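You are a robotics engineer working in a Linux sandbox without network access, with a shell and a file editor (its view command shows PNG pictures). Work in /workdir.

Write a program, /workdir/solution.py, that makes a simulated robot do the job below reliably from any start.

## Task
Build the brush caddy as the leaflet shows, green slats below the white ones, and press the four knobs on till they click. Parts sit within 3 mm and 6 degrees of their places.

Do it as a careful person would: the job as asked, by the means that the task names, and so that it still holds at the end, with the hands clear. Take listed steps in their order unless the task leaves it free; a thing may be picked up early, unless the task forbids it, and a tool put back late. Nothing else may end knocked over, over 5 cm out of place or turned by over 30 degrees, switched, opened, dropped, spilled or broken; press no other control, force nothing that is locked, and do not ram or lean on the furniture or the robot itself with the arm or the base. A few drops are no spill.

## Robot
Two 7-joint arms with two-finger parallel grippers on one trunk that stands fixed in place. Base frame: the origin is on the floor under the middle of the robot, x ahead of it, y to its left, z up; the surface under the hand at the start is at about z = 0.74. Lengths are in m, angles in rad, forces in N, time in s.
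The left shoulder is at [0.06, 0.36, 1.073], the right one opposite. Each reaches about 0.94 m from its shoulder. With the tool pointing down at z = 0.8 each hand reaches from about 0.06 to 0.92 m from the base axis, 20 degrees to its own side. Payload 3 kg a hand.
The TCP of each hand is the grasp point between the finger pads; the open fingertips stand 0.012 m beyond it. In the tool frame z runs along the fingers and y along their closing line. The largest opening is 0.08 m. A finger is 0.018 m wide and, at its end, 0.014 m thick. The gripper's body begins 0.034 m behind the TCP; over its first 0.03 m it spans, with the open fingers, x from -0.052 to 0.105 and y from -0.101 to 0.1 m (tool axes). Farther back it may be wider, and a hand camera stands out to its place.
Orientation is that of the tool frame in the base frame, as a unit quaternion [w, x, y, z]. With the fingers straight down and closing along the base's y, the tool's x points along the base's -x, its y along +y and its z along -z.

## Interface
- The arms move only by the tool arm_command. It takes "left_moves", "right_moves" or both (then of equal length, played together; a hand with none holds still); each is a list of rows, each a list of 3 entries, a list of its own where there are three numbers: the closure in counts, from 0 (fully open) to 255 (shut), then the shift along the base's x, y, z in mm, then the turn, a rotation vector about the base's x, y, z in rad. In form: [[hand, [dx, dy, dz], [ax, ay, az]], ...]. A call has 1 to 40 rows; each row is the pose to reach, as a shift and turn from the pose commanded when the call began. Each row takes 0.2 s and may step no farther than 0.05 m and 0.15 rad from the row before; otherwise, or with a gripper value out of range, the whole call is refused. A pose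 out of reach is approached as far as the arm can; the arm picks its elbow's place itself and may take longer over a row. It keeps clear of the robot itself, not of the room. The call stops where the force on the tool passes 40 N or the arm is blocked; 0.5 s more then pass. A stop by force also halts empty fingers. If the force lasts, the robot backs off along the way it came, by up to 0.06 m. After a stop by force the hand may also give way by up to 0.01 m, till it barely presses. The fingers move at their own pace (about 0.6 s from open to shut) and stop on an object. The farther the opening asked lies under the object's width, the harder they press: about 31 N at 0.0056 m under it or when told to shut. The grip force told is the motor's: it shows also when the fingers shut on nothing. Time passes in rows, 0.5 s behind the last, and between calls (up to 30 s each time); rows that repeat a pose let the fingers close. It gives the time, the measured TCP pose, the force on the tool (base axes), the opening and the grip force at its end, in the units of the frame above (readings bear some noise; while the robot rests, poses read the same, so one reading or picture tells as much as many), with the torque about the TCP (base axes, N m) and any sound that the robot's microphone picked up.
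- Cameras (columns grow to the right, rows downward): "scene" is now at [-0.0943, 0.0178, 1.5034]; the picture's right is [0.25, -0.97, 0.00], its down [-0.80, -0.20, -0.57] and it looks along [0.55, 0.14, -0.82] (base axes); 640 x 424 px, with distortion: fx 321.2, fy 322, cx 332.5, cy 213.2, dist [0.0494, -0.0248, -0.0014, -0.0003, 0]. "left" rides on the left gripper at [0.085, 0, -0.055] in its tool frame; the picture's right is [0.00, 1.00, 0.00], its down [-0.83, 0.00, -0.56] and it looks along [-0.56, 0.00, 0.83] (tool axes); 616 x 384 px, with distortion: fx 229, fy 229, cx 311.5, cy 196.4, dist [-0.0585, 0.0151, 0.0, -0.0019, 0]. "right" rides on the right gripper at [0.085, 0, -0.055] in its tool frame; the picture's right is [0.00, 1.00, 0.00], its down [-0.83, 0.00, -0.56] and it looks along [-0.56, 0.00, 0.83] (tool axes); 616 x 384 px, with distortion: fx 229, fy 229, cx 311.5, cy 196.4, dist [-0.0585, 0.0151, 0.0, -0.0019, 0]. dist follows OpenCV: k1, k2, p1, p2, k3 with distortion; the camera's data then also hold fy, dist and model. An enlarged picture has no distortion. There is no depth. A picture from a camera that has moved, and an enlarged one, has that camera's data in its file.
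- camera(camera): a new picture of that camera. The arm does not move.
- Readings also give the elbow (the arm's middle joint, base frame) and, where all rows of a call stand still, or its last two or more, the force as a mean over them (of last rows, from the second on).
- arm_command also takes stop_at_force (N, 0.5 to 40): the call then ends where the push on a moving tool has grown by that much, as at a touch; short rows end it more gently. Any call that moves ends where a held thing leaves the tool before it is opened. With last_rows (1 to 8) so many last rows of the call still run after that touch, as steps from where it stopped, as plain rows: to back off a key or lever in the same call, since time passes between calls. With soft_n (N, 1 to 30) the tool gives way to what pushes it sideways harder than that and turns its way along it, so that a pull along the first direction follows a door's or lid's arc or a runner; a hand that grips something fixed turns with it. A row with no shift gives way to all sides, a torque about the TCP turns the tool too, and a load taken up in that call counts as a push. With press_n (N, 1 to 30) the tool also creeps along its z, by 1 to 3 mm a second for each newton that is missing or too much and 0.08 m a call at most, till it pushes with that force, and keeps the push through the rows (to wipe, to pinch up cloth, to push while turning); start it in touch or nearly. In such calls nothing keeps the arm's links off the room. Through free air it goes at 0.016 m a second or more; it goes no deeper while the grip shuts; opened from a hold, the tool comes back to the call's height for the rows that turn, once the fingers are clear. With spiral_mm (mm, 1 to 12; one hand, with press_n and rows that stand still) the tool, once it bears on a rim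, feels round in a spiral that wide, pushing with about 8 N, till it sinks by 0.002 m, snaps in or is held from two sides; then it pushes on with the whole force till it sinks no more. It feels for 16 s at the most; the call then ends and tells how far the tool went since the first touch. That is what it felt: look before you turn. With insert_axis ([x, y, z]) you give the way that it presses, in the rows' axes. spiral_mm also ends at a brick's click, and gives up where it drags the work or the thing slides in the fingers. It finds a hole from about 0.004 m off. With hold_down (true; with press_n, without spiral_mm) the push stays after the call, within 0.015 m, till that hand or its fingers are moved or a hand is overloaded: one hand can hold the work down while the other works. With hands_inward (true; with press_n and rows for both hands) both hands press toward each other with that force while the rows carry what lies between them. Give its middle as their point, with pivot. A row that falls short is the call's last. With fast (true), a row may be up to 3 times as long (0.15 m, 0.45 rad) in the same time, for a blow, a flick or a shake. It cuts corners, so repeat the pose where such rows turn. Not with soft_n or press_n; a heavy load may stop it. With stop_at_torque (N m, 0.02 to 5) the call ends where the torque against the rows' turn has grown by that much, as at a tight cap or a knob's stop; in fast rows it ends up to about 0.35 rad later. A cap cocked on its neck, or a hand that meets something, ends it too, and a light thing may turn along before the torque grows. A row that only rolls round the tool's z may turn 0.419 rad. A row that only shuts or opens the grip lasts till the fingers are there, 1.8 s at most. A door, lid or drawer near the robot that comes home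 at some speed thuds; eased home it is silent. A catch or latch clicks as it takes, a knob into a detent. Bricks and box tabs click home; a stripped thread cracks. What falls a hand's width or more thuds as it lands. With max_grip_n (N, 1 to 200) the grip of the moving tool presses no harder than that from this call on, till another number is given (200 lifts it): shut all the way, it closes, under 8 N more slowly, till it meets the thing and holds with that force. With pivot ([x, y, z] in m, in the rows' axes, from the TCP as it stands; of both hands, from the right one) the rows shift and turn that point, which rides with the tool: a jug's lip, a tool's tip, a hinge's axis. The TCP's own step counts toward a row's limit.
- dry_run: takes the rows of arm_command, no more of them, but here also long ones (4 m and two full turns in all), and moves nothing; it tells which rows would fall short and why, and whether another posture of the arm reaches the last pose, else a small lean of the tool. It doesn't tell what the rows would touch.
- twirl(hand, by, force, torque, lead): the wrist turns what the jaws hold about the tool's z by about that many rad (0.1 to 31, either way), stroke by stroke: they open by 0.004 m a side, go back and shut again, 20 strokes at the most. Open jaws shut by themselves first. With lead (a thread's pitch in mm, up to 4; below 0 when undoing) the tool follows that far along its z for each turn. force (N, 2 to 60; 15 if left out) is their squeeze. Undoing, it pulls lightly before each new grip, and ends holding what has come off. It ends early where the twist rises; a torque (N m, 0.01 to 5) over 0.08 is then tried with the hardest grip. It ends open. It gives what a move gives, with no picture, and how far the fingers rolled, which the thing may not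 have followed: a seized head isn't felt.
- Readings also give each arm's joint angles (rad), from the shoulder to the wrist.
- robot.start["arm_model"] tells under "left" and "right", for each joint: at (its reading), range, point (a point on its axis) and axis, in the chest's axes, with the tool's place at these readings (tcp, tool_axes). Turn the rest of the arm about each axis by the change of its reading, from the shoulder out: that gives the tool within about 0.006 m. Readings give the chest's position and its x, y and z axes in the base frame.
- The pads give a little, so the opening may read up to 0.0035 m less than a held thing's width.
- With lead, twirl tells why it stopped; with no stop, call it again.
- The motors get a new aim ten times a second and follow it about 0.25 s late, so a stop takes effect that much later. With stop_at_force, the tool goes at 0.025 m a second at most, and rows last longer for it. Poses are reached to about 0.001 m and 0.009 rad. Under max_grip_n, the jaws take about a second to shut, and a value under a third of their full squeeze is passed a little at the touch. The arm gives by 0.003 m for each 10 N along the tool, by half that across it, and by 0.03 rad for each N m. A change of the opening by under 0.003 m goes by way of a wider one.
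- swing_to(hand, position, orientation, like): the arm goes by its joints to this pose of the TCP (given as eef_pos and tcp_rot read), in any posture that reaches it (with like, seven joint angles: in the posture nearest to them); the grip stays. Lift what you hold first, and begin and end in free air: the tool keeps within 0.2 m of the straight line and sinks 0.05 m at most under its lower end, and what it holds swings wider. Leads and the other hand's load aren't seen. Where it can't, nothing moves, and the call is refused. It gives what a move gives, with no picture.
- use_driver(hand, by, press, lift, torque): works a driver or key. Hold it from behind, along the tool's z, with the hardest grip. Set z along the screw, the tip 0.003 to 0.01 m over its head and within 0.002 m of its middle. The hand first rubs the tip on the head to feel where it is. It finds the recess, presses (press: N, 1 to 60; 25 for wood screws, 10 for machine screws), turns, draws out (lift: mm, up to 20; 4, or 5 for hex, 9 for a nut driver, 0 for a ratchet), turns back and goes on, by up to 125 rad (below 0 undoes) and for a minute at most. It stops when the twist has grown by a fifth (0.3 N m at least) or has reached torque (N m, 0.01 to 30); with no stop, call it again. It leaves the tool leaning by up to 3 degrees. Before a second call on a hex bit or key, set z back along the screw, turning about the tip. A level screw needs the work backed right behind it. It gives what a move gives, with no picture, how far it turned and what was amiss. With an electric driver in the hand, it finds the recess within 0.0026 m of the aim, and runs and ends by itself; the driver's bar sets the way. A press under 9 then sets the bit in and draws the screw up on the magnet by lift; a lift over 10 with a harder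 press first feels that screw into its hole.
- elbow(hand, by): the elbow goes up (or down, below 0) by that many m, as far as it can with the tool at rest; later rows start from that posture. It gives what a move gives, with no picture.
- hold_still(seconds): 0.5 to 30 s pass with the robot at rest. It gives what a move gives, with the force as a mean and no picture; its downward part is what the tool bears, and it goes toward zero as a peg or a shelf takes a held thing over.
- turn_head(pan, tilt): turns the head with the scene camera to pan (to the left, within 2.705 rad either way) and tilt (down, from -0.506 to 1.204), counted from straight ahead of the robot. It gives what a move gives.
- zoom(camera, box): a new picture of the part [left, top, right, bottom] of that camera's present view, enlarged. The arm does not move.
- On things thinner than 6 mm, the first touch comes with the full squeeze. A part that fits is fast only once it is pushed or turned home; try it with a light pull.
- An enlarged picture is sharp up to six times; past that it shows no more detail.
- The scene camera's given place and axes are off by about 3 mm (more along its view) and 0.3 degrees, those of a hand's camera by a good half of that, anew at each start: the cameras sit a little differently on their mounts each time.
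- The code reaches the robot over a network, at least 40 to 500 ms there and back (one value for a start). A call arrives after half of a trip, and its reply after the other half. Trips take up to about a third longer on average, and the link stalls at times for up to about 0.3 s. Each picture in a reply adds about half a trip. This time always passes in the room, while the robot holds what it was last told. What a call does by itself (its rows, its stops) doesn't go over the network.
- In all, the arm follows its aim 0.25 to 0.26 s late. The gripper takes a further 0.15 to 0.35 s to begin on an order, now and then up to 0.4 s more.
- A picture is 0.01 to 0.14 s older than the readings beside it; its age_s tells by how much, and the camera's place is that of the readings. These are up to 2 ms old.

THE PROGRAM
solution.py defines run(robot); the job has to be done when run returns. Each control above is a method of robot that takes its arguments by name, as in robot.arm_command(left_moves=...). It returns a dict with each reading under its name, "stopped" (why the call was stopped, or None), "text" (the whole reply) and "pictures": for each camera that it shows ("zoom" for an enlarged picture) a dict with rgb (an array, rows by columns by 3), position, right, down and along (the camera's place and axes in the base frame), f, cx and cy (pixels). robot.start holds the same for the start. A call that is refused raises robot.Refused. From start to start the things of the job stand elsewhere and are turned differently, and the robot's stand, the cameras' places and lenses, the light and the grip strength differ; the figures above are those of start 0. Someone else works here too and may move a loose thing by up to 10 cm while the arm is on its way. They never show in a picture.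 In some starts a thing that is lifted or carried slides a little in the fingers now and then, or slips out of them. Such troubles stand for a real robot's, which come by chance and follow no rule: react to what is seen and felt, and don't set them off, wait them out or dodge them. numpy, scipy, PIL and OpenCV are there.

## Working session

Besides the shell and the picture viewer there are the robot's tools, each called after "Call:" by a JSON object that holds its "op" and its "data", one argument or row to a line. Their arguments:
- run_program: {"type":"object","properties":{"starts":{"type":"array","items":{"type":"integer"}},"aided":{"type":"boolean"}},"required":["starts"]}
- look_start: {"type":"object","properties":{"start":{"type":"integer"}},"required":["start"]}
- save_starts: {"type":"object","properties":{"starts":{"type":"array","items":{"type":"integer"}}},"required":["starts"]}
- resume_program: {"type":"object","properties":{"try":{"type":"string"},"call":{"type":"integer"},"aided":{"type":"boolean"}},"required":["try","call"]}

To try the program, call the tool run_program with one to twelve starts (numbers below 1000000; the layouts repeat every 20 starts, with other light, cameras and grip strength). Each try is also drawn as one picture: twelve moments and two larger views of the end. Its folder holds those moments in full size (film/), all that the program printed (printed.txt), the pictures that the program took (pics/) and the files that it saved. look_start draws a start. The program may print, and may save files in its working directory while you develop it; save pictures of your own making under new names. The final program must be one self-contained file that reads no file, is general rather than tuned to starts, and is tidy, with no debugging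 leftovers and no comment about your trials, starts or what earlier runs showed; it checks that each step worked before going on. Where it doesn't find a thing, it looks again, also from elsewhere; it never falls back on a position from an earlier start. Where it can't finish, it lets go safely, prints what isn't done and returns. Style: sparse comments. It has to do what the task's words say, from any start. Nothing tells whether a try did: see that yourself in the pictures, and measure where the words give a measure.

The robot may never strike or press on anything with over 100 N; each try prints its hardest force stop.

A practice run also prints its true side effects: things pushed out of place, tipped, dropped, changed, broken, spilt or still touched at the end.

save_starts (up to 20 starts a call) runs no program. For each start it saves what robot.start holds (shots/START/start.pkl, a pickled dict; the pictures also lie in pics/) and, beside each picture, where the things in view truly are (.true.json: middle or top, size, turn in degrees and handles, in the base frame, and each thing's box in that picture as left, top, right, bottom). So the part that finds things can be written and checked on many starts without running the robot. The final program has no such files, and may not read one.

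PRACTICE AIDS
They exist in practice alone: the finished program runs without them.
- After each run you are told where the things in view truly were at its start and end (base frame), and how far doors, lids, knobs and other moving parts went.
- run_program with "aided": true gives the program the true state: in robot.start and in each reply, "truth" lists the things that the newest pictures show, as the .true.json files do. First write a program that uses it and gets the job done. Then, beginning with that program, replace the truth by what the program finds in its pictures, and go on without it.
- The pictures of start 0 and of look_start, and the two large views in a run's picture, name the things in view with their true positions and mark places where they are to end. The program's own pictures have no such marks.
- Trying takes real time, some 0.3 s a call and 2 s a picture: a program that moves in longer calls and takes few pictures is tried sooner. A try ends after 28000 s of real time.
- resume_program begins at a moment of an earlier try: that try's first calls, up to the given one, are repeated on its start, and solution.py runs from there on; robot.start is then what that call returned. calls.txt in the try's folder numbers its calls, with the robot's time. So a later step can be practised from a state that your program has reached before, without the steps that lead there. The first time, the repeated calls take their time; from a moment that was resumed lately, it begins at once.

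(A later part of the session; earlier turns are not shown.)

View /tmp/ends035.png

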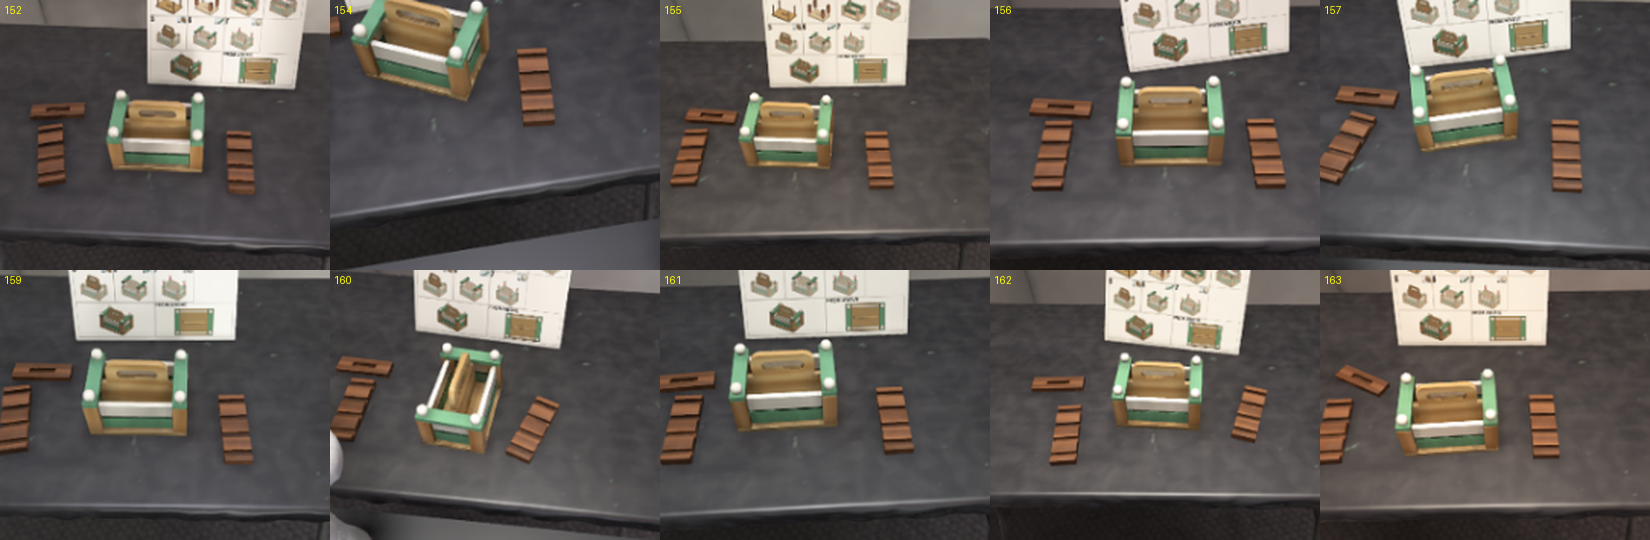

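View /tmp/hand035.png

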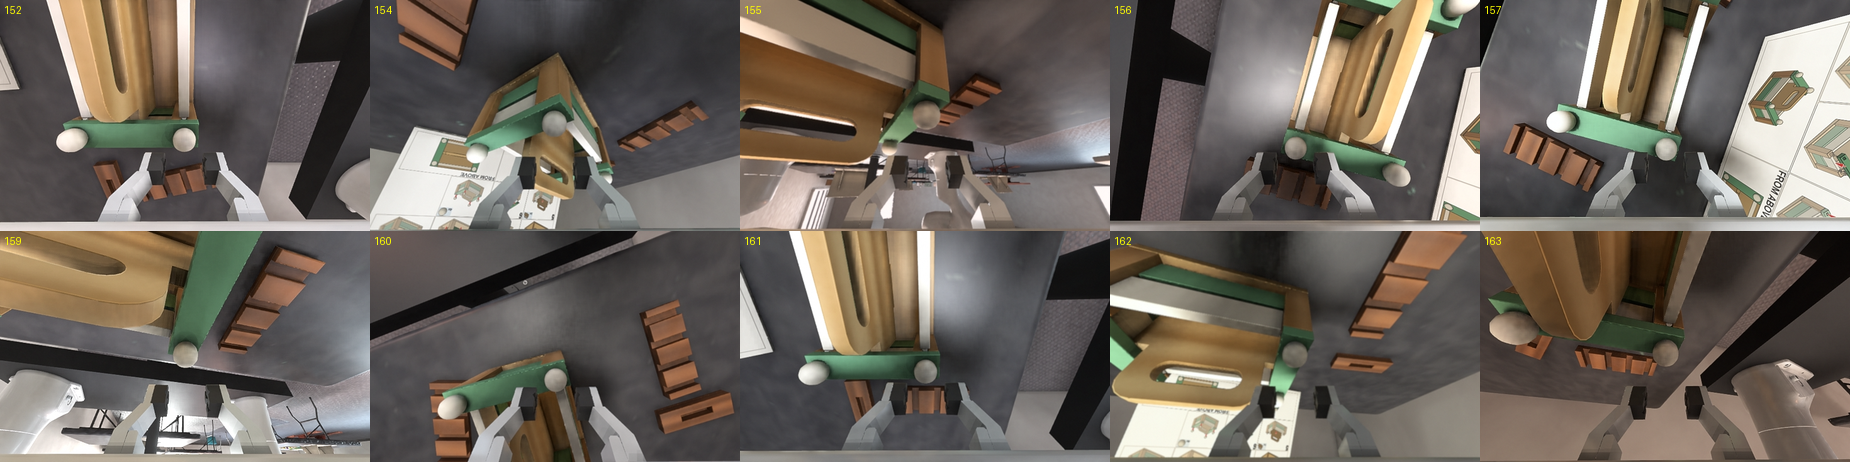

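```bash
cd /workdir; cp "$(ls runs/034_start154/film/*.png | tail -1)" /tmp/end154.png
```

```text
(no output)
```

View /tmp/end154.png

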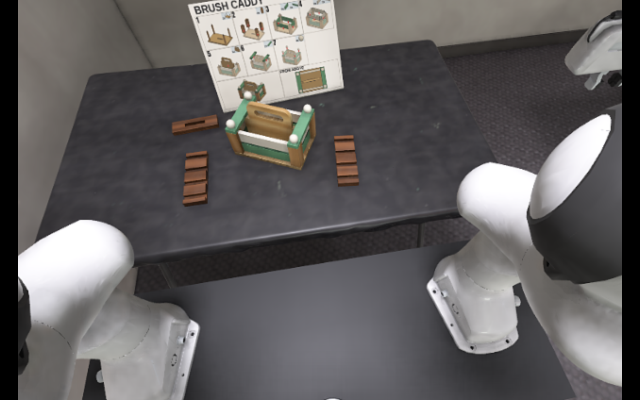

